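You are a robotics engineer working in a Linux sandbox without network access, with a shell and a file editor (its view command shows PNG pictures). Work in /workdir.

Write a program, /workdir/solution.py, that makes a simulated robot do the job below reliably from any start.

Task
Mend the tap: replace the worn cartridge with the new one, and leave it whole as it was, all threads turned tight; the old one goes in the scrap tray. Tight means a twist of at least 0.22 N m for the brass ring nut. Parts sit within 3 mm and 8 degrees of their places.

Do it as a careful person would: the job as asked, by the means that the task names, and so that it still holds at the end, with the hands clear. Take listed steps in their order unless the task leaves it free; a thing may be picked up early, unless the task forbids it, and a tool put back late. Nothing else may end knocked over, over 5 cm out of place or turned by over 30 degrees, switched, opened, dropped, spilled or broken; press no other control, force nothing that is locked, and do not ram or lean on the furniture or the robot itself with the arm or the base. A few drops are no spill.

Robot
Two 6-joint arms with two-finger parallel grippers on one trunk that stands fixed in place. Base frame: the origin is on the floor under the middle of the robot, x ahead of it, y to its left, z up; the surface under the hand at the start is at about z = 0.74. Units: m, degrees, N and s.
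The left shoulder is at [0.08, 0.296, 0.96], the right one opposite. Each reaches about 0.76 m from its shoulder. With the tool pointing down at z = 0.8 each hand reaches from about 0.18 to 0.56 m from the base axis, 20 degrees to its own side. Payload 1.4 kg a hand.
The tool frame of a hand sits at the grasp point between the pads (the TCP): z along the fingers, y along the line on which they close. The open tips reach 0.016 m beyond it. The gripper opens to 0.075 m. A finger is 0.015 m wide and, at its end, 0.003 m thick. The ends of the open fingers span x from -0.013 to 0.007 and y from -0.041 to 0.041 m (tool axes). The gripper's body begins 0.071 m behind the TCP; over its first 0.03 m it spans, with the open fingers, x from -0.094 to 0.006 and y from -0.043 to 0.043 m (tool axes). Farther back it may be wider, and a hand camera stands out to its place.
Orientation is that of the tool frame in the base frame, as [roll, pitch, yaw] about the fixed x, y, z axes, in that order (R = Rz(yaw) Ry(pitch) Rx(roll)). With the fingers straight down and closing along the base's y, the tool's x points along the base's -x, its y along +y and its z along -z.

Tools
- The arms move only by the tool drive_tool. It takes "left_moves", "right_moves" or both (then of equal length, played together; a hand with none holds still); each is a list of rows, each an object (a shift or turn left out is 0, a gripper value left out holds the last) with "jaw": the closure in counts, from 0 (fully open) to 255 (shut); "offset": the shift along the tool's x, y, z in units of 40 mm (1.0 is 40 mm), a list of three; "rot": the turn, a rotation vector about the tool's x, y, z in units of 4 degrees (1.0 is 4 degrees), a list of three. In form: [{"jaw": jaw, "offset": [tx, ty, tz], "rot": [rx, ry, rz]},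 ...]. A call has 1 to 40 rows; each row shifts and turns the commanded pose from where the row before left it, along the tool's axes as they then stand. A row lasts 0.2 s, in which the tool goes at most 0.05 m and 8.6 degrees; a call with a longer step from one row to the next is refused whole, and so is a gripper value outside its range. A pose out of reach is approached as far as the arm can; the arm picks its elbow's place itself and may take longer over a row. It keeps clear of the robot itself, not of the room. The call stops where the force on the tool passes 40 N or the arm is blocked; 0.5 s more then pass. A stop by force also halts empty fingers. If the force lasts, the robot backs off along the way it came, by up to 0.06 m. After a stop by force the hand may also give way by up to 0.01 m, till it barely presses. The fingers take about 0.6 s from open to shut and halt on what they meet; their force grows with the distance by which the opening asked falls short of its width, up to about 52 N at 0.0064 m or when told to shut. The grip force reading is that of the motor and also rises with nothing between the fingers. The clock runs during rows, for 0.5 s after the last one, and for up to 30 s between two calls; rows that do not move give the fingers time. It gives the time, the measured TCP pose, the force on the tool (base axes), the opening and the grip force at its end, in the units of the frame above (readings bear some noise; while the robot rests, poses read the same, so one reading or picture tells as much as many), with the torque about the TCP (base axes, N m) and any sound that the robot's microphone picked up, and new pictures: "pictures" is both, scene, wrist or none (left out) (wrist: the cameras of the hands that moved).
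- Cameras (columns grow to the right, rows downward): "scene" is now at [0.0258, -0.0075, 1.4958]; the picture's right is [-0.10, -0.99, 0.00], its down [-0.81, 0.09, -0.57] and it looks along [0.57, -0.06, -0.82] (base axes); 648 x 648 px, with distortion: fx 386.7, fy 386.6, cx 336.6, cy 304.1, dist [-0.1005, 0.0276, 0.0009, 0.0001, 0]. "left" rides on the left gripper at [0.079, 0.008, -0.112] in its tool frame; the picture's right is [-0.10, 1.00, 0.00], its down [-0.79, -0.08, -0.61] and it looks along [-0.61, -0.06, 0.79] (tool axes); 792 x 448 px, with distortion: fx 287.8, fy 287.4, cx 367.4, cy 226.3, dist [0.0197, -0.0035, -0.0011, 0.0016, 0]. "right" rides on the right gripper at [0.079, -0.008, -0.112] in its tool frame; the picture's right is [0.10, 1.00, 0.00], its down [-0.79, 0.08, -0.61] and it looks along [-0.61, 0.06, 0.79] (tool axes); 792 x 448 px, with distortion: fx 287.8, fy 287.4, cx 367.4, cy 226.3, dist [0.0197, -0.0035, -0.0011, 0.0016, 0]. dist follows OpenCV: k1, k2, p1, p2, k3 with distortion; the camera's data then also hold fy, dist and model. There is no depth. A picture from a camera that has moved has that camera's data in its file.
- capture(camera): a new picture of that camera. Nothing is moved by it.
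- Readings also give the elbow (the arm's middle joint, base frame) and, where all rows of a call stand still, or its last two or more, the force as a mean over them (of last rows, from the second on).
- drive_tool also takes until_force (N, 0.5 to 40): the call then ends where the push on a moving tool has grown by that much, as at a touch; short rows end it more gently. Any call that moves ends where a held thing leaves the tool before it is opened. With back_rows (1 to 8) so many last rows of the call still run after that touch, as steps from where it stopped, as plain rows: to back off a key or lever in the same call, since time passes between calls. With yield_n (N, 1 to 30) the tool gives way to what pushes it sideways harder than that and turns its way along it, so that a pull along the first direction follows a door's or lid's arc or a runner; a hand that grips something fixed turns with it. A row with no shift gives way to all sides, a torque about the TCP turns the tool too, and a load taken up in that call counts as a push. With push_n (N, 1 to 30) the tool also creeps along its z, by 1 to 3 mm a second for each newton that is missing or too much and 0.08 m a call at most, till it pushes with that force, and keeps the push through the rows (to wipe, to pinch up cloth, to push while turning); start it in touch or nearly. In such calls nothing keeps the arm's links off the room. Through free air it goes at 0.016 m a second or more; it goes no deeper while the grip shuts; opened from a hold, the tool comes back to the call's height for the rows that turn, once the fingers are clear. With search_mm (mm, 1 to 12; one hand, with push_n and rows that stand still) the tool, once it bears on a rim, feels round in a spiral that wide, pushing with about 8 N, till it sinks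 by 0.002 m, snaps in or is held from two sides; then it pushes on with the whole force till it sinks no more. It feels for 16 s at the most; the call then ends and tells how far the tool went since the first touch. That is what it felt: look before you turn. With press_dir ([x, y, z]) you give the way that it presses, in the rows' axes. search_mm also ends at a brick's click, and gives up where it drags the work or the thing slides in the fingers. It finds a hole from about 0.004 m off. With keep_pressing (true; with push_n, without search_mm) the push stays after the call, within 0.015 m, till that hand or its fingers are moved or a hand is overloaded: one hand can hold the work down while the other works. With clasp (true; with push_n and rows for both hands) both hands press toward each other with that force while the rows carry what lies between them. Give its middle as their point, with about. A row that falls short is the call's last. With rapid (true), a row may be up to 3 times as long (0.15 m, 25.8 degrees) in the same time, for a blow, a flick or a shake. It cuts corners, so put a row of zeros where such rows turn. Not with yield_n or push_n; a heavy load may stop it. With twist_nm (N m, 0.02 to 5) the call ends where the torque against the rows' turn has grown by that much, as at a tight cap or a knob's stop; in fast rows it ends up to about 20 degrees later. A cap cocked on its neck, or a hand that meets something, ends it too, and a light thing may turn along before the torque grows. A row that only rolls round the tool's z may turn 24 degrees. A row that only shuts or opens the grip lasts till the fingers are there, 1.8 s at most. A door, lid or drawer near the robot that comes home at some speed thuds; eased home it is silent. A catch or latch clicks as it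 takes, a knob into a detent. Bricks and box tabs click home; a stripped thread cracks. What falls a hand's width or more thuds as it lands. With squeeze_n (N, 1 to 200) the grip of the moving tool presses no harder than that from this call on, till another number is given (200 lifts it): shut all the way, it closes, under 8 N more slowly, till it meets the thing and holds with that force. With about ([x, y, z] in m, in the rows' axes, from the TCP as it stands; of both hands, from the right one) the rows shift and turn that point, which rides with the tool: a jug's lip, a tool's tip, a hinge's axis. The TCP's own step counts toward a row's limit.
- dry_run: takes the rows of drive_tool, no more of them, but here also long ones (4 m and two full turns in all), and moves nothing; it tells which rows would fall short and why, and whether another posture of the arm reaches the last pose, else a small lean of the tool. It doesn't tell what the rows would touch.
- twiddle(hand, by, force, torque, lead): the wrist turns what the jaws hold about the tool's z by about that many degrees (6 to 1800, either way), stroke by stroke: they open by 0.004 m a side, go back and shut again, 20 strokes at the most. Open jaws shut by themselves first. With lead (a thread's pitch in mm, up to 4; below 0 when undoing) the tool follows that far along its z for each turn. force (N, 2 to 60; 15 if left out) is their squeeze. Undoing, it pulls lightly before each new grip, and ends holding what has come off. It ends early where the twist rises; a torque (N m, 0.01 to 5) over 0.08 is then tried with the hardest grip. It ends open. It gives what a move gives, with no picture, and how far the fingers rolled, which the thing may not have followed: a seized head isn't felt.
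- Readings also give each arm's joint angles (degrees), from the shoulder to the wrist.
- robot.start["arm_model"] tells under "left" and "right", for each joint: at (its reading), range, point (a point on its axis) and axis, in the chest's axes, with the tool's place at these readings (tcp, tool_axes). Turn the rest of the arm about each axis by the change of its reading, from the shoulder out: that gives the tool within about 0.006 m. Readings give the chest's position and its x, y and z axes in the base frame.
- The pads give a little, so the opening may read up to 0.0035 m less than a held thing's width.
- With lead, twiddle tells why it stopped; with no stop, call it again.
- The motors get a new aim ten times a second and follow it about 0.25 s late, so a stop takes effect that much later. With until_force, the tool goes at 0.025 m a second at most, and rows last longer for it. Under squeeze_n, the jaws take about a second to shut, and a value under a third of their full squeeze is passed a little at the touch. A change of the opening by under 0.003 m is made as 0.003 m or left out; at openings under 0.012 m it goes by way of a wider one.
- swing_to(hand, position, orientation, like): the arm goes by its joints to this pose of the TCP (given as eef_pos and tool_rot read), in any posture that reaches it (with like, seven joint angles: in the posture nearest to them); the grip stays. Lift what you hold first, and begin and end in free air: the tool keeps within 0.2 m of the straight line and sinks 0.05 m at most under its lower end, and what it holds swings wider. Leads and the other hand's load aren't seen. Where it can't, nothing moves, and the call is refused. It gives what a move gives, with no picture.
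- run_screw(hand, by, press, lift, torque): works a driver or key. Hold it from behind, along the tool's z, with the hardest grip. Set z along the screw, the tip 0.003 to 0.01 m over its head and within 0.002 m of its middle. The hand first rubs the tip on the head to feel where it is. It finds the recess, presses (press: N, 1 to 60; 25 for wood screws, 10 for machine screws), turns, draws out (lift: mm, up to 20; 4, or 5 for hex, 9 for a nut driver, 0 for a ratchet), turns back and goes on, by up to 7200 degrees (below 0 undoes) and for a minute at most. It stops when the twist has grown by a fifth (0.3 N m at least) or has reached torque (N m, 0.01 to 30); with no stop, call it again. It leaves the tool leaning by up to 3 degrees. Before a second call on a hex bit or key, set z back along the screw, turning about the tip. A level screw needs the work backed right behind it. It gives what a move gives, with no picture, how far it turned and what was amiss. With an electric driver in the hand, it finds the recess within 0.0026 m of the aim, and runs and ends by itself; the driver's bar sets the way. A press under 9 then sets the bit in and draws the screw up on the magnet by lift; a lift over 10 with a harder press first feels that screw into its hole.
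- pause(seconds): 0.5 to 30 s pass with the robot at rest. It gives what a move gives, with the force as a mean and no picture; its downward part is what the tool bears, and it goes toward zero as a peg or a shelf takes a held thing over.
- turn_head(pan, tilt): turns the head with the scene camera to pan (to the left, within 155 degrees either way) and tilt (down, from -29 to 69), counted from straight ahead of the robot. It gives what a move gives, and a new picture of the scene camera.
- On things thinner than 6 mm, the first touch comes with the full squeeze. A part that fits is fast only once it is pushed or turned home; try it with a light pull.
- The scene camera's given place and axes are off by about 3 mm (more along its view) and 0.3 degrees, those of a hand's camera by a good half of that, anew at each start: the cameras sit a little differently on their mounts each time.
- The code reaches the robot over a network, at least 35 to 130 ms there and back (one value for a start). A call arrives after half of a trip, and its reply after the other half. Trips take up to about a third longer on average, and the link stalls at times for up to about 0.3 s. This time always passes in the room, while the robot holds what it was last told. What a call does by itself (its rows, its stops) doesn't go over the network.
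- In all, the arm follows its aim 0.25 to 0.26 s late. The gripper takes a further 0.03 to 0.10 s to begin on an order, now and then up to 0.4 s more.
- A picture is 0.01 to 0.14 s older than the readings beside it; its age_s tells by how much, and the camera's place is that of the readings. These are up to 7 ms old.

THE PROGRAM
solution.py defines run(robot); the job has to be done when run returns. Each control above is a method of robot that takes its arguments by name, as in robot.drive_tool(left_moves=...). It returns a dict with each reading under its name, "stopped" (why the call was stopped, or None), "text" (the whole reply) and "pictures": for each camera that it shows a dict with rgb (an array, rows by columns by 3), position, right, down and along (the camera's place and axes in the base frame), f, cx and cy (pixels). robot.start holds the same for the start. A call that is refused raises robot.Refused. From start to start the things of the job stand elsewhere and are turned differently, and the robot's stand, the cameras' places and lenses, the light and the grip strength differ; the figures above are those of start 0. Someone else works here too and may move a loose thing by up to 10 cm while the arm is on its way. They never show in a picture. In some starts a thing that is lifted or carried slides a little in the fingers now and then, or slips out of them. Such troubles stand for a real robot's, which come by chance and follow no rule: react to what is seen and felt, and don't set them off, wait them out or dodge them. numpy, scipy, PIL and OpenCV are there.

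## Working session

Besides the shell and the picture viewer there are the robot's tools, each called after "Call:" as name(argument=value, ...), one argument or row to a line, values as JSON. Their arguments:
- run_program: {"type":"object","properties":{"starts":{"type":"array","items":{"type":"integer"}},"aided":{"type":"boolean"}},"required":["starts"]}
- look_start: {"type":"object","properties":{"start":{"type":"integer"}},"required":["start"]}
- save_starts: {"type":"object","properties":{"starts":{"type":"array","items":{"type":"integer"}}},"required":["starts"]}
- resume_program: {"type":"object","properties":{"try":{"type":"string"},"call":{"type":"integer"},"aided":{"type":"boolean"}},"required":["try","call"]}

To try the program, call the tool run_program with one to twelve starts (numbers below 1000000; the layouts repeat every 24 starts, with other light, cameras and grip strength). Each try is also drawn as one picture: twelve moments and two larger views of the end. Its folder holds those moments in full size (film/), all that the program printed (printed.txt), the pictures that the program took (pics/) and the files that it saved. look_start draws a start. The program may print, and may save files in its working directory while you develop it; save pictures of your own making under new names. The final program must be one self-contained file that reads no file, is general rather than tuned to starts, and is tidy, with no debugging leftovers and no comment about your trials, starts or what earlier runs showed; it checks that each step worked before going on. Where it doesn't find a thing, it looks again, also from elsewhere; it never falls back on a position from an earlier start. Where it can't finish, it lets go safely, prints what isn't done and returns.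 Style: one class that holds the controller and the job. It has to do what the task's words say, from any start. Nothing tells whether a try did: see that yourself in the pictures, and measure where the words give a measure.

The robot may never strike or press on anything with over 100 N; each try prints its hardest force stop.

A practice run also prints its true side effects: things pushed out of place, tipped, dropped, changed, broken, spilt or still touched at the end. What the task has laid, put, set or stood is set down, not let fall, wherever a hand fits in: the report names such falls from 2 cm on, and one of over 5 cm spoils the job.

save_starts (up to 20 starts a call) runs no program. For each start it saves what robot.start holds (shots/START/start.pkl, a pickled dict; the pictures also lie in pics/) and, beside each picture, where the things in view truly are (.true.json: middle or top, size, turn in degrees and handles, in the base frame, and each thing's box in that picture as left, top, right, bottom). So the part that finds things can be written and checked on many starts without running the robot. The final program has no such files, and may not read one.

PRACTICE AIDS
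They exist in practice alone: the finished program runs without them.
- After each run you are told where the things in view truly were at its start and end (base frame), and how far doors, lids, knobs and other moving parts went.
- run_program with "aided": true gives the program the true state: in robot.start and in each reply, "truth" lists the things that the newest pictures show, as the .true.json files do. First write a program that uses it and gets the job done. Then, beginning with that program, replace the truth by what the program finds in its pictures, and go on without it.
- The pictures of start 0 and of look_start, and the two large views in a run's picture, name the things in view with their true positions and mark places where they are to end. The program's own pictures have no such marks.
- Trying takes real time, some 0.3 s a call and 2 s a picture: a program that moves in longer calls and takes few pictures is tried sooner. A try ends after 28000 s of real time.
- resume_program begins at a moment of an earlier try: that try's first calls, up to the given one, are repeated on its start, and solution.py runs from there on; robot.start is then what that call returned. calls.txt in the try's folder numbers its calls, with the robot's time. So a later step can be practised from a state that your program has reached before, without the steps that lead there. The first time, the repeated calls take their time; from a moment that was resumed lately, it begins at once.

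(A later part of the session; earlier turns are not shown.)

```bash
cd /workdir; cat src/f_job.py
```

```text
    # ------------------------------------------------------------ picking and placing

    def seat(self, part):
        """Where a part's foot is on the tap, and the bearing of its lever arm or key there."""
        return self.tap.p + part.seat * UP, self.tap.yaw + (0 if part is self.lever else KEY_SLOT)

    def note_seated(self, part):
        part.p, part.yaw = self.seat(part)
        part.where = "tap"

    def tool_for(self, arm, foot, R):
        """The tool pose that gives the held part this pose."""
        axes = R @ arm.hold[1].T
        return foot - axes @ arm.hold[0], axes

    def grasp(self, arm, part):
        """Shut the fingers on a part at its noted pose, and check that they hold it."""
        self.send(arm, [], opening=0, rest=1, squeeze_n=FULL_SQUEEZE)
        if abs(arm.opening - part.width) > 3.5 * MM:
            self.send(arm, [], opening=self.gape(part))
            if part.where == "tap" and self.height_over_seat(part, 0.4) == np.inf:
                part.where = "lost"
            raise RuntimeError(f"the fingers missed the {part.name}")
        p, R = self.tool(arm)
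        arm.hold = arm.taken = R.T @ (part.p - p) * [1, 0, 1], R.T @ spin(Z, part.yaw)
        arm.part = part
        if part.where == "table":
            part.where, self.key_missed = "hand", []

    def release(self, arm, where):
        part = arm.part
        self.relax(arm)
        part.p, R = self.held_pose(arm)
        part.yaw, part.where, arm.part = bearing(R[:, X]), where, None
        self.send(arm, [], opening=self.gape(part))
        if where == "tap":
            self.note_seated(part)
        else:
            part.p[Z] = TABLE

    def lose(self, arm):
        part, arm.part = arm.part, None
        if part.where == "hand":
            part.p, part.where = np.r_[self.tool(arm)[0][:2], TABLE], "lost"
        raise RuntimeError(f"the {part.name} slipped out of the fingers")

    def find(self, arm, item):
        """Find a thing again: from where the hand is (then True is returned), from elsewhere, or where the head sees one."""
        def seen(arm, near, radius):
            view = self.snap(arm)
            if arm.part:
                self.sight_held(arm, view)
            if length(self.tool(arm)[0] - self.tap.p) < 0.22:
                self.sight_tap(arm, view)
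            return self.sight_thing(view, item, near, radius, arm)

        def sought(arm, near):
            tried.append(near)
            return any(self.go_to_see(arm, near, 0.3, turn) and seen(arm, near, 0.22) for turn in (0, 60, -60, 100, -100))

        tried = []
        if (in_view := seen(arm, item.p, 0.13)) or sought(arm, item.p):
            return in_view
        for view in self.scene_views():
            for place in self.strays(view, item):
                if length(tried - place).min() > 0.06:
                    seeker = min(self.arms, key=lambda arm: length(place - arm.base))
                    self.use(seeker)
                    found = sought(seeker, place)
                    self.withdraw()
                    if found:
                        return False
        item.where = "lost"
        raise RuntimeError(f"the {item.name} is nowhere to be seen")

    def pick(self, arm, part, onward):
        """Take a part from the table; onward() gives the cost of each grip for what is to follow.

        Tells whether it was taken, which it isn't if, seen from near by, no grip suits.
        """
        def grip(height=0.0):
            return grip_place(part, part.p + height * UP, R)

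        hovered, lying, alike = None, part.lying, 0
        for _ in range(6):
            costs = self.pick_costs(arm, part) + onward()
            heading, tilt = self.cheapest(costs + self.shunned - 0.4 * alike)
            alike = np.exp(-(wrap(HEADINGS - heading) / 25) ** 2 - ((TILTS - tilt) / 12) ** 2)
            R = pointing(heading, tilt)
            if costs.min() > IMPOSSIBLE:
                return False
            if hovered and length(grip() - hovered[0]) < 0.025 and length(to_vector(R @ hovered[1].T)) < 30:
                break
            hovered = grip(), R
            self.travel(arm, self.reach(arm, grip(HOVER), R), self.gape(part))
            in_view = self.find(arm, part)
            if part.lying is not lying:
                raise RuntimeError(f"the {part.name} is another way up than it seemed")
        else:
            return False
        self.shunned += 0.3 * alike
        if not in_view:
            self.travel(arm, self.reach(arm, grip(HOVER), R))
        self.settle(arm, grip(part.bulk[:, -1].max() - part.grip + 0.017), R, 2.5 * MM)
        expected = part.p
        seen = self.sight_thing(self.snap(arm), part, part.p, 0, arm)
        if length(part.p - expected) > 0.01 or not (seen or self.distance(expected + 0.07 * UP, expected) < 0.04):
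            self.rise(arm, grip(HOVER)[Z] - TABLE)
            raise RuntimeError(f"the {part.name} is no longer where it was")
        self.settle(arm, grip(), R, 1.5 * MM)
        self.sight_thing(self.snap(arm), part, part.p, 0, arm)
        self.settle(arm, grip(), R)
        self.grasp(arm, part)
        self.shunned = 0
        self.draw_away(arm)
        self.rise(arm, grip(HOVER)[Z] - TABLE)
        self.sight_held(arm, self.snap(arm))
        return True

    def draw_away(self, arm):
        """Where the held part stands close to something, shift it aside before it is lifted."""
        p, R = self.tool(arm)
        shifts = np.r_[[(0, 0, 4)], drum(10, 4)[::4]] * MM
        room = self.clearance(self.hand_points(arm, arm.opening), p + shifts, R)
        if room[0] < 6 * MM:
            self.glide(arm, p + shifts[np.argmax(room)], R)

    def hold_costs(self, arm, foot, spare=None):
        """The cost of standing the held part at a place, for every heading; and the part's yaws there."""
        yaws = HEADINGS[:, 0] + 90 - bearing(arm.hold[1][Y])
        p, R = self.tool_for(arm, foot, spin(Z, yaws))
        return self.pose_costs(arm, self.gape(arm.part), p, R, foot if spare is None else spare), yaws

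    def set_down(self, arm, foot, yaw):
        """Lower the held part until what is beneath bears it, let go and lift the hand."""
        p, R = self.tool_for(arm, foot, spin(Z, yaw))
        self.settle(arm, p + 12 * MM * UP, R, 2 * MM, tries=3)
        if self.sink(arm, p - 20 * MM * UP, R):
            raise RuntimeError(f"nothing bears the {arm.part.name}")
        self.release(arm, "table")
        self.rise(arm, p[Z] - TABLE + HOVER)

    def is_bare(self, arm, spot):
        view = self.snap(arm)
        self.sight_held(arm, view)
        pixels = project(view, table_grid(spot, 0.04, 4 * MM))
        return sample(tone(view, "not table"), pixels).mean() < 0.06

    def come_over_spot(self, arm, taker, ways):
        """Carry the held part over a free spot that suits the arm which will take it from there.

        ways(spot) gives the costs of the ways to set it down there, and the tool's pose over the spot for each.
        Returns the spot and the number of the way.
        """
        for _ in range(5):
            spots = self.spots[self.distance(self.spots) > 0.06]
            reach = {a.name: length((spots - a.base)[:, :2]) for a in self.arms}
            effort = (abs(reach[arm.name] - 0.36) + abs(reach[taker.name] - 0.36)
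                      + 3 * np.maximum(0.10 - self.distance(spots), 0))
            if taker is arm:
                effort += 0.7 * length(spots - self.tap.p) + 0.5 * np.maximum(0.6 - np.max(list(reach.values()), 0), 0)
            spot = spots[min(np.argsort(effort)[:90:6], key=lambda index: ways(spots[index])[0].min() + 5 * effort[index])]
            costs, p, R = ways(spot)
            way = costs.argmin()
            self.travel(arm, self.reach(arm, p[way], R[way]))
            if self.is_bare(arm, spot):
                return spot, way
            self.spots = self.spots[length(self.spots - spot) > 0.05]
        raise RuntimeError(f"there is no free spot for the {arm.part.name}")

    def park(self, arm, taker, facing=None):
        """Stand the held part on a free spot; with facing, its x is to point that way from the taker's line of reach."""
        def ways(spot):
            costs, yaws = self.hold_costs(arm, spot)
            if facing is not None:
                costs = costs + 0.03 * np.maximum(abs(wrap(yaws - bearing(spot - taker.base) - facing)) - 20, 0)
            return costs, *self.tool_for(arm, spot + HOVER * UP, spin(Z, yaws))

        spot, way = self.come_over_spot(arm, taker, ways)
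        self.set_down(arm, spot, self.hold_costs(arm, spot)[1][way])

    def use(self, arm):
        """Get the other arm out of the way, and let this one learn its errors if it hasn't yet."""
        for other in self.arms:
            if other is not arm:
                self.go_home(other)
        if not arm.calibrated:
            self.calibrate(arm, 2)

    def fetch(self, part, takers, onward, facing=None):
        """Have one of these arms hold a part with a grip that suits onward(arm).

        Where none can, the part is first moved to a handier spot, by whichever arm gets at it.
        """
        for _ in range(5):
            best = lambda arm: (self.pick_costs(arm, part) + onward(arm)).min()
            taker = min(takers, key=best)
            if best(taker) < IMPOSSIBLE:
                self.use(taker)
                if self.pick(taker, part, lambda: onward(taker)):
                    return taker
                continue
            taker = min(takers, key=lambda arm: onward(arm).min())
            mover = min(self.arms, key=lambda arm: self.pick_costs(arm, part).min() + 2 * (arm is not taker))
            self.use(mover)
            if self.pick(mover, part, lambda: self.turning_costs(mover, part, facing)):
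                self.park(mover, taker, facing)
        if min(self.pick_costs(arm, part).min() for arm in self.arms) > IMPOSSIBLE:
            self.drag(part)
        raise RuntimeError(f"no grip suits the {part.name}")

    def drag(self, part):
        """Draw a part that no grip gets at towards open table, with the fingertips bearing lightly on its top."""
        def over(shift, R):
            return part.p + part.bulk[0, -1] * UP + shift - R @ FINGERTIPS, R

        def costs(arm, shift):
            return self.pose_costs(arm, 8 * MM, *over(shift, pointing(HEADINGS, TILTS)), part.p)

        arm = min(self.arms, key=lambda arm: costs(arm, 0).min())
        if costs(arm, 0).min() > IMPOSSIBLE:
            return
        goals = part.p + drum(60, 0)[::2] * MM
        room = np.minimum(self.distance(np.linspace(part.p, goals, 7), part.p), 0.07).mean(0)
        effort = length(goals[:, None] - self.spots).min(1) + abs(length((goals - arm.base)[:, :2]) - 0.36)
        shift = goals[np.argmax(room - 0.5 * effort)] - part.p
        R = pointing(*self.cheapest(2 * costs(arm, 0) + costs(arm, shift)))
        self.use(arm)
        self.travel(arm, self.reach(arm, *over(HOVER * UP, R)), 8 * MM)
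        for height in (25 * MM, 10 * MM):
            self.settle(arm, *over(height * UP, R), 2 * MM, tries=3)
            self.sight_thing(self.snap(arm), part, part.p, 0, arm)
        self.sink(arm, *over(-8 * MM * UP, R))
        self.glide(arm, self.tool(arm)[0] + shift, R, stride=0.006, free=False, load=4)
        self.relax(arm)
        self.rise(arm, part.bulk[0, -1] + HOVER)
        part.p, part.where = part.p + shift, "lost"

    def turning_costs(self, arm, part, facing):
        """What each grip costs for standing a part down again with its key facing a given way."""
        if facing is None:
            return 0
        roll = abs(wrap(HEADINGS - part.yaw + facing))
        return 0.02 * np.maximum(roll - 70, 0) + 1.0 * (abs(np.sin(np.radians(HEADINGS - part.yaw))) > 0.8)

    # ------------------------------------------------------------ work on the tap

    def tap_costs(self, part):
        """What each grip costs for taking a part off the tap or putting it on, as it will point there."""
        foot, yaw = self.seat(part)
        costs = self.grip_costs(self.main, part, foot, lift=part.clear - part.seat)
        costs += IMPOSSIBLE * (TILTS > 35)
        turn = np.radians(HEADINGS - yaw)
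        if part is self.lever:
            return costs + IMPOSSIBLE * ((abs(np.sin(turn)) > 0.6) | (np.cos(turn) < 0)) + abs(np.sin(turn))
        if part is self.new:
            return costs + IMPOSSIBLE * (np.cos(turn) > -0.7) + abs(np.sin(turn))
        if part is self.nut:
            ahead = abs(wrap(HEADINGS[:, 0] - bearing(foot - self.main.base))) < 90
            return costs + self.grip_costs(self.main, part, foot, lift=6 * MM)[ahead].max(0)
        return costs

    def onward_to_tap(self, part):
        """The same costs, counted by the grip on the part as it stands on the table."""
        costs = self.tap_costs(part)
        if not part.period:
            return costs.min(0)
        return np.roll(costs, round(wrap(part.yaw - self.seat(part)[1]) / 10), axis=0)

    def go_over_tap(self, p, R, opening=None):
        """Travel to a pose from which the tap is worked on, and look."""
        arm = self.main
        self.travel(arm, self.reach(arm, p, R), opening)
        self.look(arm)

    def servo(self, p, R, tolerance=1 * MM):
        """Bring the open hand to a pose at the tap, checking by the plate."""
        for _ in range(3):
            self.settle(self.main, p, R, tolerance)
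            if self.look(self.main) and length(self.tool(self.main)[0] - p) < 1.5 * tolerance:
                return
        if length(self.tool(self.main)[0] - p) > 5 * MM:
            raise RuntimeError("the hand can't be brought to the tap")

    def pull_off(self, part):
        """Take hold of a push-fitted part and pull, harder and harder, till it comes off."""
        arm = self.main
        R = pointing(*self.cheapest(self.tap_costs(part)))
        p = grip_place(part, part.p, R)
        self.go_over_tap(self.tap.p + OVER_TAP * UP, R, self.gape(part))
        self.servo(p, R)
        self.grasp(arm, part)
        self.look(arm)
        for newtons in (8, 12, 15, 18, 21, 24, 27, 31, 35, 39):
            self.push(arm, -newtons)
            if self.tool(arm)[0][Z] > p[Z] + 12 * MM:
                return self.lift_clear(p, R)
        self.release(arm, "tap")
        raise RuntimeError(f"the {part.name} doesn't come off")

    def lift_clear(self, p, R):
        """Lift the held part, now free, off the tap; p and R are the tool's pose at the seat."""
        arm = self.main
        arm.part.where = "hand"
        self.relax(arm)
        self.glide(arm, p + (arm.part.clear - arm.part.seat + 8 * MM) * UP, R, stride=0.012)
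        self.look(arm)

    def nut_foot(self):
        return self.tap.p + (self.nut.seat + THREAD_PITCH * self.nut_undone / 360) * UP

    def nut_pose(self, heading, tilt):
        R = pointing(heading, tilt)
        return grip_place(self.nut, self.nut_foot(), R), R

    def wind(self, start, end, tilt, turn=7.8, **options):
< truncated lines 318-334 >
        p, R = self.nut_pose(heading, tilt)
        if length(self.tool(arm)[0] - p) > 0.015:
            self.go_over_tap(self.tap.p + OVER_TAP * UP, R, OPEN)
            self.settle(arm, p, R, 2 * MM)
        else:
            self.wind(self.heading(arm), heading, tilt)
        self.look(arm)
        self.settle(arm, p, R, 1.5 * MM, tries=3)
        nut.p = self.nut_foot()
        self.grasp(arm, nut)
        return tilt

    def nut_lifts(self):
        """Pull lightly at the held nut and, if it is free of its thread, lift it off."""
        arm = self.main
        p, R = self.tool(arm)
        for newtons in (7, 12):
            self.push(arm, -newtons)
            if self.tool(arm)[0][Z] > p[Z] + 4 * MM:
                self.nut_undone = THREAD_LENGTH
                self.lift_clear(p, R)
                return True
        return False

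    def unscrew(self):
        """Undo the ring nut stroke by stroke, till a light pull lifts it."""
        arm = self.main
        low, high = self.stroke_ends()
        for _ in range(12):
            self.wind(low, high, self.grip_nut(low))
            self.nut_undone = min(self.nut_undone + self.heading(arm) - low, THREAD_LENGTH)
            if self.nut_undone > THREAD_LENGTH / 2 and self.nut_lifts():
                return
            self.release(arm, "tap")
        raise RuntimeError("the ring nut doesn't come off")

    def align(self, foot, R):
        """Bring the held part to a pose over the tap, by pictures of it and the plate together."""
        arm = self.main
        seen = []
        for _ in range(4):
            self.settle(arm, *self.tool_for(arm, foot, R), 0.7 * MM, tries=4)
            seen.append(self.look(arm))
            error = difference(*self.held_pose(arm), foot, R)
            if seen[-1] and length(error[:3] * [1, 1, 0.3]) < 0.9 * MM:
                break
        if not any(seen):
            raise RuntimeError(f"the {arm.part.name} can't be seen in the fingers")
        if length(error[:2]) > 7 * MM or length(error[3:5]) > 4:
            raise RuntimeError(f"this grip doesn't bring the {arm.part.name} over the tap")

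    def wiggle(self, place, R):
        """Bear lightly on the held part, twist it to and fro, and lead it round a place in a spiral."""
        arm = self.main
        foot = np.r_[place[:2], self.held_pose(arm)[0][Z]]
        u = np.linspace(0, 1, 25)[1:]
        feet = foot + apply(spin(Z, 900 * u), np.outer(np.sin(np.pi * u), [2.5 * MM, 0, 0]))
        turns = spin(Z, (6 if arm.part.period else 10) * np.sin(6 * np.pi * u)) @ R
        self.follow(arm, [self.reach(arm, *self.tool_for(arm, *pose)) for pose in zip(feet, turns)], free=False, load=4)

    def offer(self, part, depth):
        """Lower the held part onto the tap till its foot is at this height, feeling round if it stalls.

        Returns the tool's pose for the part on its seat.
        """
        arm = self.main
        foot, yaw = self.seat(part)
        if not part.period:
            costs, yaws = self.hold_costs(arm, foot + (part.clear - part.seat - 0.03) * UP)
            aside = abs(wrap(HEADINGS[:, 0] - self.stroke_ends()[1])) if part is self.nut else 0
            yaw = yaws[np.argmin(costs + 0.02 * aside)]
        self.go_over_tap(*self.tool_for(arm, self.tap.p + (part.clear + 0.015) * UP, spin(Z, yaw)))
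        self.settle(arm, *self.tool_for(arm, self.tap.p + part.clear * UP, spin(Z, yaw)), 2 * MM)
        for ahead, aside, twist in OFFERS:
            place = self.tap.p + spin(Z, self.heading(arm)) @ [ahead * MM, aside * MM, 0]
            R = spin(Z, yaw + twist)
            self.align(place + (part.rim + 5 * MM) * UP, R)
            for wiggles in range(3):
                if wiggles:
                    self.wiggle(place, R)
                if self.sink(arm, *self.tool_for(arm, place + depth * UP, R)):
                    return self.tool_for(arm, place + part.seat * UP, R)
            self.relax(arm)
        self.lift_clear(*self.tool_for(arm, foot, spin(Z, yaw)))
        raise RuntimeError(f"the {part.name} doesn't go on")

    def press(self):
        """Bear down harder and harder, till something snaps home."""
        arm = self.main
        for newtons in (10, 15, 19, 23, 27):
            if "snap" not in arm.heard:
                self.push(arm, newtons)

    def is_home(self, part):
        """The dome and the lever snap home; the cartridge, which doesn't, is judged by its height."""
        return "snap" in self.main.heard if part is not self.new else abs(self.height_over_seat(part)) < 4.5 * MM

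    def push_on(self, part):
        """Fit the held part and press it down with the fingers that hold it."""
        arm = self.main
        arm.heard = ""
        p, R = self.offer(part, part.seat + 8 * MM)
        part.where = "tap"
        self.sink(arm, p, R)
        self.press()
        self.release(arm, "tap")

    def press_on_top(self, part):
        """Press a part that sits on the tap home with the fingertips."""
        arm = self.main
        R = pointing(*self.cheapest(self.tap_costs(part)))
        p = self.seat(part)[0] + part.crown * UP - R @ FINGERTIPS
        self.rise(arm, OVER_TAP)
        self.go_over_tap(self.tap.p + OVER_TAP * UP, R, part.hole)
        self.servo(p + 15 * MM * UP, R)
        self.sink(arm, p - 5 * MM * UP, R)
        self.press()
        if "snap" not in arm.heard:
            self.send(arm, [], rest=15, push_n=30)
        self.relax(arm)
        self.rise(arm, OVER_TAP)
        self.send(arm, [], opening=self.gape(part))

    def tighten(self):
        """Turn the held nut on by small steps; tells whether it got tight."""
        arm = self.main
        for _ in range(12):
            self.send(arm, [arm.aim + [0, 0, 0, 0, 0, 1.2]], rest=2)
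            if arm.wrench[5] > TIGHT:
                return True
        return False

    def turn_down(self, tilt):
        """Give the held nut one stroke down its thread; tells whether it got tight."""
        arm = self.main
        start = self.heading(arm)
        self.wind(start, self.stroke_ends()[0], tilt, 7.8 if self.nut_undone > 350 else 4.5, twist_nm=0.25)
        self.nut_undone = max(self.nut_undone - (start - self.heading(arm)), 0)
        return (arm.stopped or arm.wrench[5] > 0.2) and self.tighten()

    def start_nut(self):
        """Set the held ring nut on its thread and turn it till it has caught."""
        arm, nut = self.main, self.nut
        for _ in range(3):
            self.nut_undone = THREAD_LENGTH
            p, R = self.offer(nut, nut.seat + 10 * MM)
            self.wiggle(self.tap.p, R @ arm.hold[1])
            self.sink(arm, p - 5 * MM * UP, R)
            nut.where = "tap"
            self.turn_down(tilt_of(R))
            if not self.nut_lifts():
                return self.release(arm, "tap")
        raise RuntimeError("the ring nut doesn't catch its thread")

    def screw_down(self):
        """Turn the ring nut down its thread till it is tight; tells whether it then sits on its seat."""
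        for _ in range(14):
            tilt = self.grip_nut(self.stroke_ends()[1])
            tight = self.turn_down(tilt)
            self.release(self.main, "tap")
            if tight:
                return self.nut_undone < 0.4 * THREAD_LENGTH and abs(self.height_over_seat(self.nut)) < 3 * MM
        return False

    # ------------------------------------------------------------ the job

    def take_off(self, part):
        if part.where == "tap":
            self.unscrew() if part is self.nut else self.pull_off(part)
        if part.where == "hand" and part is not self.worn:
            self.park(self.main, self.main)

    def scrap(self, part):
        """Stand a part in the tray, passing it to the other arm by way of the table if need be."""
        def spots():
            return self.tray.p + block((0, -0.022, 0.022), (0,), (self.tray.floor,)) @ spin(Z, self.tray.yaw).T

        def onward(arm):
            return np.min([self.grip_costs(arm, part, spot, spare=self.tray.p) for spot in spots()], axis=(0, 1))

        looked = False
        for _ in range(8):
            if part.where == "table" and covers(self.tray, part.p):
                return
            arm = next((arm for arm in self.arms if arm.part is part), None) or self.fetch(part, self.arms, onward)
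            costs, yaws = map(np.array, zip(*(self.hold_costs(arm, spot, self.tray.p) for spot in spots())))
            best = np.unravel_index(np.argmin(costs + [[0], [0.3], [0.3]]), costs.shape)
            spot, yaw = spots()[best[0]], yaws[best]
            if costs[best] > IMPOSSIBLE:
                self.park(arm, min(self.arms, key=lambda arm: onward(arm).min()))
                looked = False
            elif looked and length((self.held_pose(arm)[0] - spot)[:2]) < 0.03:
                self.set_down(arm, spot, yaw)
                self.find(arm, self.tray)
                self.find(arm, part)
                looked = False
            else:
                self.travel(arm, self.reach(arm, *self.tool_for(arm, spot + HOVER * UP, spin(Z, yaw))))
                self.find(arm, self.tray)
                looked = True
        raise RuntimeError("the hand doesn't get over the tray")

    def put_on(self, part):
        """Fit a part and make sure that it is home; one that isn't comes off again."""
        if part.where == "table":
            facing = {self.new.name: 180, self.lever.name: 0}.get(part.name)
            self.fetch(part, [self.main], lambda arm: self.onward_to_tap(part), facing)
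        if part.where == "hand":
            self.start_nut() if part is self.nut else self.push_on(part)
        if part is self.nut:
            home = self.screw_down()
        elif not (home := self.is_home(part)):
            self.press_on_top(part)
            home = self.is_home(part)
        if not home:
            self.take_off(part)
            raise RuntimeError(f"the {part.name} didn't go home")
        self.rise(self.main, OVER_TAP)

    def let_go(self):
        """Empty the hands, safely, and lift them clear of the things."""
        for arm in self.arms:
            if arm.part and arm.part.where == "tap":
                self.release(arm, "tap")
            if not arm.part:
                self.send(arm, [], opening=max(arm.opening, 58 * MM))
            self.rise(arm, OVER_TAP)
            if arm.part:
                self.park(arm, arm)

    def retrieve_all(self):
        for item in (self.tray, *self.parts):
            if item.where == "lost" or item.lying and item is not self.worn:
                self.retrieve(item)

    def recover(self):
        self.let_go()
        self.retrieve_all()

    def retrieve(self, item):
        """Find a lost thing. Take it off the tap if it has fallen onto it; stand it up if it lies and is still needed."""
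        arm = min(self.arms, key=lambda arm: length(self.tool(arm)[0] - item.p))
        if item is not self.tray and length((item.p - self.tap.p)[:2]) < 0.04 and not item.lying:
            self.go_over_tap(self.tap.p + OVER_TAP * UP, pointing(*self.cheapest(self.tap_costs(item))), OPEN)
            height = self.height_over_seat(item, 0.4)
            if height < np.inf:
                self.note_seated(item)
                item.p[Z] += height
                self.pull_off(item)
                return self.park(self.main, self.main)
        self.find(arm, item)
        item.where = "table"
        if item.lying and item is not self.worn:
            self.stand_up(item)

    def stand_up(self, part):
        """Take a lying part, and set it down so nearly upright that it tips onto its foot."""
        def onward(arm):
            return IMPOSSIBLE * ((TILTS < remedy.least_tilt) | (abs(wrap(HEADINGS - part.yaw - remedy.turn)) > 10))

        def poses(spot):
            """The tool's poses through the moves, for every heading."""
            ahead, up, tilt, lean = np.transpose([np.add(remedy.moves[0], (0, 35, 0, 0)), *remedy.moves])
            R = spin(Z, HEADINGS) @ spin(X, lean) @ pointing(0, taken_at + tilt)
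            return spot + apply(spin(Z, HEADINGS), np.c_[ahead, 0 * up, up] * MM) - R @ PAD, R

        def ways(spot):
            p, R = poses(spot)
            empty = Record(**{**vars(arm), "part": None})
            return self.pose_costs(empty, self.gape(part), p, R, None).max(1), p[:, 0], R[:, 0]

        remedy = part.lying
        arm = self.fetch(part, self.arms, onward, facing=remedy.turn)
        taken_at = tilt_of(self.tool(arm)[1])
        spot, way = self.come_over_spot(arm, self.main, ways)
        p, R = (moves[way] for moves in poses(spot))
        self.settle(arm, p[1], R[1], 2 * MM, tries=3)
        self.send(arm, [], rest=3, squeeze_n=LIGHT_SQUEEZE)
        for pose in zip(p[2:], R[2:]):
            self.glide(arm, *pose, stride=0.008, free=False)
        self.sink(arm, p[-1] - 15 * MM * UP, R[-1])
        self.release(arm, "lost")
        self.glide(arm, p[-1] - R[-1] @ (40 * MM * UP), R[-1])
        self.rise(arm, OVER_TAP)
        part.p = spot
        self.find(arm, part)
        part.where = "table"
        if part.lying:
            raise RuntimeError(f"the {part.name} didn't stand up")

    def steps(self):
        """The job as a list of (name, method, arguments)."""
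        steps = [("finding the things", self.survey), ("measuring the arm's errors", self.get_ready)]
        steps += [(f"taking the {part.name} off", self.take_off, part) for part in (self.lever, self.dome, self.nut, self.worn)]
        steps += [("scrapping the worn cartridge", self.scrap, self.worn)]
        steps += [(f"fitting the {part.name}", self.put_on, part) for part in (self.new, self.nut, self.dome, self.lever)]
        return steps + [("getting the hands clear", self.withdraw)]

    def get_ready(self):
        if not self.calibrate(self.main, 3):
            raise RuntimeError("the tap doesn't show in the hand's camera")
        self.retrieve_all()

    def withdraw(self):
        for arm in self.arms:
            self.go_home(arm)

    def attempt(self, name, method, *arguments, remedy=None):
        """Do one step, again after each setback and its remedy; tells whether it got done."""
        for setbacks in range(PATIENCE):
            try:
                if setbacks and remedy:
                    remedy()
                method(*arguments)
                return True
            except (RuntimeError, self.robot.Refused) as error:
                print(f"Setback while {name}: {error}")
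        return False

    def mend(self):
        steps = self.steps()
        while steps and self.attempt(*steps[0], remedy=self.recover):
            steps.pop(0)
        if steps:
            self.attempt("letting go", self.let_go)
            self.attempt("getting the hands clear", self.withdraw)
            print("Not done: " + "; ".join(step[0] for step in steps[:-1] or steps))
        else:
            print("The tap is mended.")


def run(robot):
    TapMender(robot).mend()
```

```bash
cd /workdir; cat src/d_control.py
```

```text
# ---------------------------------------------------------------- the robot and its job
# What is estimated of each arm: joint offsets, their drifting part, a shift of the whole arm,
# and the camera's error on its mount (shift, turn).
OFFSETS, DRIFT, SHIFT, MOUNT = slice(0, 6), slice(6, 12), slice(12, 15), slice(15, 21)
ERROR_SPREAD = np.r_[0.8, 0.8, 0.8, 4.5, 1.5, 3.5, 0.1, 0.15, 0.2, 0.3, 0.3, 0.3,
                     15 * MM, 10 * MM, 4 * MM, [1.5 * MM] * 3, [0.4] * 3]
HOME = np.array([95.0, 0.0, 85.0, 85.0, 0.0, 0.0])      # swung out to the arm's own side
HEADINGS = np.arange(-180, 180, 10.0)[:, None]          # grips are chosen on this grid
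TILTS = np.arange(-15, 51, 5.0)
HOVER = 75 * MM                                         # above a grip: for looking and carrying
WORKSPACE = np.array([0.1, 0, TABLE]), 0.75             # middle and radius of what the hands reach
CELL = 5 * MM                                           # of the map of the table
IMPOSSIBLE = 10.0                                       # the cost of a grip that can't be made
OFFERS = [(0, 0, 0), (0, 0, 0), (1.5, 0, 4), (-1.5, 0, -4), (0, 2, 0), (0, -2, 0),
          (3, 0, 8), (-3, 0, -8)]                       # mm ahead, mm aside and twist of each try at a fit
PATIENCE = 10                                           # setbacks in one step before giving up
LIGHT_SQUEEZE, FULL_SQUEEZE = 5, 200                    # N; the light one lets a part swivel in the pads
TIGHT = 0.45                                            # N m as read, which includes the wrist's friction


class TapMender:
    """Drives the two arms by what their cameras see, and mends the tap.

    A step that did not work raises RuntimeError and is tried again from the state it left.
    """

    def __init__(self, robot):
        self.robot = robot
        self.arms = [self.new_arm("left", 1), self.new_arm("right", -1)]
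        self.main = None
        self.tap, self.tray = tap_model(), tray_model()
        self.lever, self.dome, self.nut = lever_model(), dome_model(), nut_model()
        self.worn = cartridge_model("worn cartridge", "brown", keyed=False)
        self.new = cartridge_model("new cartridge", "blue", keyed=True)
        self.parts = [self.lever, self.dome, self.nut, self.worn, self.new]
        self.platform = thing("robot's platform", [], 0, 0, [(0, 0, 120, 430, 0, 130)])
        self.platform.p = np.array([0.047, 0, TABLE])
        self.clutter = self.grid = self.bare = None
        self.spots = np.zeros((0, 3))
        self.nut_undone = 0.0
        self.key_missed = []
        self.shunned = 0

    # ------------------------------------------------------------ an arm's state

    def new_arm(self, name, side):
        start = self.robot.start
        arm = Record(name=name, side=side, base=np.array(start["chest position"]) + [0.06, 0.3 * side, 0],
                     errors=np.zeros(len(ERROR_SPREAD)), doubt=np.diag(ERROR_SPREAD ** 2),
                     q=None, part=None, hold=None, taken=None, calibrated=False, heard="")
        self.read(arm, start)
        arm.aim = arm.motor
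        p, R = forward(arm.base, arm.motor)
        place, axes = camera_of(start["pictures"][name])
        arm.mount = R.T @ (place - p), R.T @ axes
        return arm

    def read(self, arm, reply):
        R = Rotation.from_euler("xyz", reply[f"{arm.name}_tool_rot"], degrees=True).as_matrix()
        self.track(arm, np.array(reply[f"{arm.name}_eef_pos"]), R)
        arm.opening = reply[f"{arm.name}_width"]
        arm.wrench = np.r_[reply[f"{arm.name}_ft_force"], reply[f"{arm.name}_wrist_torque"]]
        arm.stopped = reply["stopped"]
        arm.heard += "".join(line for line in reply["text"].splitlines() if line.startswith("heard"))

    @staticmethod
    def track(arm, p, R):
        """Take in the pose that the motors read; what was learnt of the drift fades as they move."""
        arm.motor = inverse(arm.base, p, R)
        before = arm.motor if arm.q is None else arm.q
        arm.q = np.clip(before, arm.motor - BACKLASH, arm.motor + BACKLASH)
        kept = np.ones(len(arm.errors))
        kept[DRIFT] = np.exp(-0.02 - length(arm.q - before) / 60)
        arm.errors = arm.errors * kept
        arm.doubt = arm.doubt * np.outer(kept, kept) + np.diag((1 - kept ** 2) * ERROR_SPREAD ** 2)

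    @staticmethod
    def tool(arm, q=None, errors=None):
        """Where the tool truly is, as far as the arm's errors are known."""
        q = arm.q if q is None else q
        errors = arm.errors if errors is None else errors
        return forward(arm.base + errors[SHIFT], q + errors[OFFSETS] + errors[DRIFT])

    @staticmethod
    def joints(arm, p, R):
        return inverse(arm.base + arm.errors[SHIFT], p, R) - arm.errors[OFFSETS] - arm.errors[DRIFT]

    def reach(self, arm, p, R):
        """Joints for a pose; where it is out of reach, the tool leans outward as little as will do."""
        leans = np.arange(0, 40, 0.25)[:, None] * unit(np.cross(p - arm.base, UP))
        options = self.joints(arm, p, to_matrix(leans) @ R)
        return np.clip(options[np.argmax(np.minimum(slack(options), 0))], JOINT_LOW, JOINT_HIGH)

    def camera(self, arm, errors=None):
        errors = arm.errors if errors is None else errors
        p, R = self.tool(arm, errors=errors)
        place, axes = nudged(*arm.mount, errors[MOUNT])
        return p + R @ place, R @ axes

    def held_pose(self, arm):
        p, R = self.tool(arm)
        return p + R @ arm.hold[0], R @ arm.hold[1]

    @staticmethod
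    def jacobian(arm):
        """The tool's shift (m) and turn (rad) per radian of each joint."""
        p, R = forward(arm.base, arm.motor)
        columns = [difference(*forward(arm.base, arm.motor + 0.01 * e), p, R) / 0.01 for e in np.eye(6)]
        return np.transpose(columns) * np.repeat([np.degrees(1), 1], 3)[:, None]

    # ------------------------------------------------------------ moving

    def send(self, arm, aims, opening=None, rest=0, **options):
        """Set the fingers, if an opening is given, then lead the arm's aim through these joints."""
        rows = [] if opening is None else [{"jaw": int(round(255 * (1 - min(opening / OPEN, 1))))}]
        for aim in aims:
            step = difference(*forward(arm.base, aim), *forward(arm.base, arm.aim))
            count = int(max(length(step[:3]) / 0.047, length(step[3:]) / 8.3)) + 1
            p, R = forward(arm.base, np.linspace(arm.aim, aim, count + 1))
            rows += [{"offset": (R[i].T @ (p[i + 1] - p[i]) / 0.04).tolist(),
                      "rot": (to_vector(R[i].T @ R[i + 1]) / 4).tolist()} for i in range(count)]
            arm.aim = aim
        rows += [{}] * rest
        for first in range(0, len(rows), 40):
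            self.read(arm, self.robot.drive_tool(**{f"{arm.name}_moves": rows[first:first + 40]}, **options))
            if arm.stopped:
                arm.aim = arm.motor
                break
        if arm.part and arm.opening < arm.part.width - 8 * MM:
            self.lose(arm)

    def follow(self, arm, path, free=True, load=0.0, **options):
        """Run through joint positions, one a row, aiming ahead of each by the joints' friction.

        After a move in free air the lead is known to equal the friction, which corrects the
        account that is kept of the aim.
        """
        start, lead, aims = arm.q, arm.aim - arm.q, []
        spring = self.spring(arm, load)
        if load:
            lead = np.clip(lead - spring, -FRICTION, FRICTION)
        for before, q in zip([start, *path], path):
            way = np.sign(q - before)
            grown = way * np.minimum(way * (lead + 4 * (q - before)), FRICTION)
            lead = np.where(way * lead < FRICTION, np.where(way == 0, lead, grown), lead)
            aims.append(q + lead + spring)
        self.send(arm, aims, **options)
        if free and not arm.stopped:
            way = np.sign(arm.q - start)
            last = np.sign(path[-1] - [start, *path][len(path) // 2])
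            sliding = (abs(arm.q - start) > 0.35) & (last == way) & (way * lead > 0.99 * FRICTION)
            lead = arm.aim - arm.q
            arm.aim = arm.q + np.clip(lead - 0.6 * sliding * (lead - way * FRICTION), -1.15 * FRICTION, 1.15 * FRICTION)

    def paced(self, arm, path, stride, turn):
        """A fine joint path resampled into rows of at most this length and turn, eased at both ends."""
        p, R = forward(arm.base, path)
        cost = np.maximum(length(np.diff(p, axis=0)) / stride, length(to_vector(R[1:] @ R[:-1].transpose(0, 2, 1))) / turn)
        run = np.r_[0, np.cumsum(cost + 1e-9)]
        u = np.linspace(0, 1, int(np.ceil(1.15 * run[-1])) + 1)[1:]
        at = run[-1] * (u - 0.15 * np.sin(2 * np.pi * u) / (2 * np.pi))
        return np.stack([np.interp(at, run, joint) for joint in path.T], -1)

    def glide(self, arm, p, R, stride=0.02, **options):
        """Move the tool along a straight line."""
        p0, R0 = self.tool(arm)
        step = difference(p, R, p0, R0)
        count = int(max(length(step[:3]) / 0.01, length(step[3:]) / 4)) + 1
        path = [arm.q] + [self.reach(arm, *nudged(p0, R0, u * step)) for u in np.arange(1, count + 1) / count]
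        self.follow(arm, self.paced(arm, np.array(path), stride, 6), **options)

    def settle(self, arm, p, R, tolerance=1 * MM, tries=5):
        """Bring the tool to a pose and creep up on it; tells whether it got there."""
        for _ in range(tries):
            error = difference(*self.tool(arm), *self.tool(arm, self.reach(arm, p, R)))
            if length(error * [1, 1, 0.5, 0, 0, 0]) < tolerance and length(error[3:]) < tolerance / MM:
                return True
            self.glide(arm, p, R)
        return False

    def travel(self, arm, goal, opening=None):
        """Go to joint positions through free air, arching no higher than what is in the way calls for."""
        u = np.linspace(0, 1, 41)[:, None]
        direct = arm.q + (goal - arm.q) * (3 * u ** 2 - 2 * u ** 3)
        arches = np.array([0, 2, 4, 6, 8, 11, 15, 22, 30])
        paths = direct - arches[:, None, None] * np.sin(np.pi * u) * np.eye(6)[1]
        p, R = self.tool(arm, paths)
        room = self.clearance(self.hand_points(arm, arm.opening), p, R)
        from_ends = np.minimum(*(room[0, end] + 0.2 * length(p[0] - p[0, end]) for end in (0, -1)))
        wanted = np.minimum(from_ends + 0.02 * np.sin(np.pi * u[:, 0]), 0.03 if arm.part else 0.045)
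        path = paths[np.argmin(np.maximum(wanted - room, 0).max(1) + 2e-4 * arches)]
        self.follow(arm, self.paced(arm, path, 0.04, 7.8), opening=opening, rest=1)
        if arm.stopped:
            raise RuntimeError(f"the {arm.name} arm was stopped on its way")

    def rise(self, arm, height):
        """Lift the tool straight up to a height above the table."""
        p, R = self.tool(arm)
        if p[Z] < TABLE + height:
            self.glide(arm, np.r_[p[:2], TABLE + height], R)

    def go_home(self, arm):
        home = HOME * [arm.side, 1, 1, 1, 1, 1]
        if length(arm.q - home) > 5:
            self.travel(arm, home)

    def spring(self, arm, newtons):
        """By how much the joints' aim has to lead for the tool to bear down (or pull up) with a force.

        A pull is aimed straight up, so that the hand doesn't jump sideways as the part comes free.
        """
        J = self.jacobian(arm)[:3]
        force = np.linalg.solve(J / STIFFNESS @ J.T, UP) if newtons < 0 else UP
        return -np.degrees(J.T @ force / STIFFNESS) * newtons / force[Z]

    def push(self, arm, newtons):
        aim = np.clip(arm.motor + self.spring(arm, newtons), JOINT_LOW - 1, JOINT_HIGH + 1)
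        self.send(arm, np.linspace(arm.aim, aim, 3)[1:], rest=1)

    def relax(self, arm):
        self.send(arm, [arm.q + np.clip(arm.aim - arm.q, -FRICTION / 2, FRICTION / 2)])

    def sink(self, arm, p, R, step=3 * MM):
        """Lower the tool in steps to a pose beneath it; tells whether it got there unhindered."""
        stalls = 0
        while stalls < 3:
            height = self.tool(arm)[0][Z]
            if height < p[Z] + 1 * MM:
                return True
            self.follow(arm, [self.reach(arm, np.r_[p[:2], height - step], R)], free=False)
            stalled = height - self.tool(arm)[0][Z] < 0.3 * step
            stalls = stalls + 1 + (arm.wrench[Z] > 5.5) if stalled else 0
        return False

    # ------------------------------------------------------------ room to move in

    def things(self):
        return [item for item in (self.tap, self.tray, self.platform, *self.parts)
                if item.p is not None and item.where != "hand"]

    def distance(self, points, spare=None):
        """How far points are from the nearest thing, counting the room beneath it as taken.

        Things that stand at the spared place don't count.
        """
        room = np.full(points.shape[:-1], 1.0)
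        if self.clutter:
            x, y, z = np.moveaxis(points - self.clutter.corner, -1, 0)
            cell = tuple(np.clip(np.rint([x / CELL, y / CELL]), 0, len(self.clutter.top) - 1).astype(int))
            room = np.maximum(self.clutter.aside[cell] - CELL, z - self.clutter.top[cell])
        for item in self.things():
            x, y, z = np.moveaxis((points - item.p) @ spin(Z, item.yaw), -1, 0)
            if item is self.tap:
                along = np.clip(x, *SPOUT[[0, -1], X])
                over = np.maximum(z - np.interp(along, SPOUT[:-1, X], SPOUT[:-1, Z]), 0)
                room = np.minimum(room, np.sqrt((x - along) ** 2 + y ** 2 + over ** 2) - SPOUT_RADIUS)
            if spare is None or length((item.p - spare)[:2]) > 0.01:
                for x0, y0, half_length, half_width, radius, top in item.bulk:
                    aside = np.hypot(np.maximum(abs(x - x0) - half_length, 0), np.maximum(abs(y - y0) - half_width, 0))
                    room = np.minimum(room, np.maximum(aside - radius, z - top))
        return room

    def clearance(self, points, p, R, spare=None):
        """For each tool pose, how near these points of the hand come to a thing or the table."""
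        world = np.asarray(p)[..., None, :] + points @ np.swapaxes(R, -1, -2)
        return np.minimum(self.distance(world, spare), world[..., Z] - TABLE + 0.015).min(-1)

    @staticmethod
    def hand_points(arm, opening):
        points = [*hand_solids(opening), WRIST]
        if arm.part:
            points += [arm.hold[0] + box @ arm.hold[1].T for box in boxes(arm.part)]
        return np.concatenate(points)

    @staticmethod
    def gape(part):
        """The opening with which the fingers come to a part and leave it."""
        return min(part.width + 24 * MM, OPEN)

    def pose_costs(self, arm, opening, p, R, spare, lift=0.03):
        """How awkward each of these tool poses is with the fingers so far open, and lifting from there."""
        low, high = self.joints(arm, p, R), self.joints(arm, p + lift * UP, R)
        margin = np.minimum(slack(low), slack(high))
        bend = np.minimum(low, high)[..., 2]
        room = self.clearance(self.hand_points(arm, opening), p, R, spare)
        return (0.02 * abs(tilt_of(R) - 5) + 0.002 * abs(low[..., 5]) + 0.03 * np.maximum(30 - bend, 0)
                + 0.1 * np.maximum(6 - margin, 0) + 100 * np.maximum(0.02 - room, 0)
                + IMPOSSIBLE * ((margin < 0) | (room < 3 * MM)))

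    def grip_costs(self, arm, part, foot, lift=0.03, spare=None):
        """The cost of holding a part at a place, for every heading and tilt."""
        R = pointing(HEADINGS, TILTS)
        spare = foot if spare is None else spare
        return self.pose_costs(arm, self.gape(part), grip_place(part, foot, R), R, spare, lift)

    def pick_costs(self, arm, part):
        """The same for a part where it is."""
        askew = abs(wrap(2 * (HEADINGS - part.yaw))) / 2
        return self.grip_costs(arm, part, part.p) + IMPOSSIBLE * (askew > part.askew)

    @staticmethod
    def cheapest(costs):
        i, j = np.unravel_index(np.argmin(costs), costs.shape)
        return HEADINGS[i, 0], TILTS[j]
```

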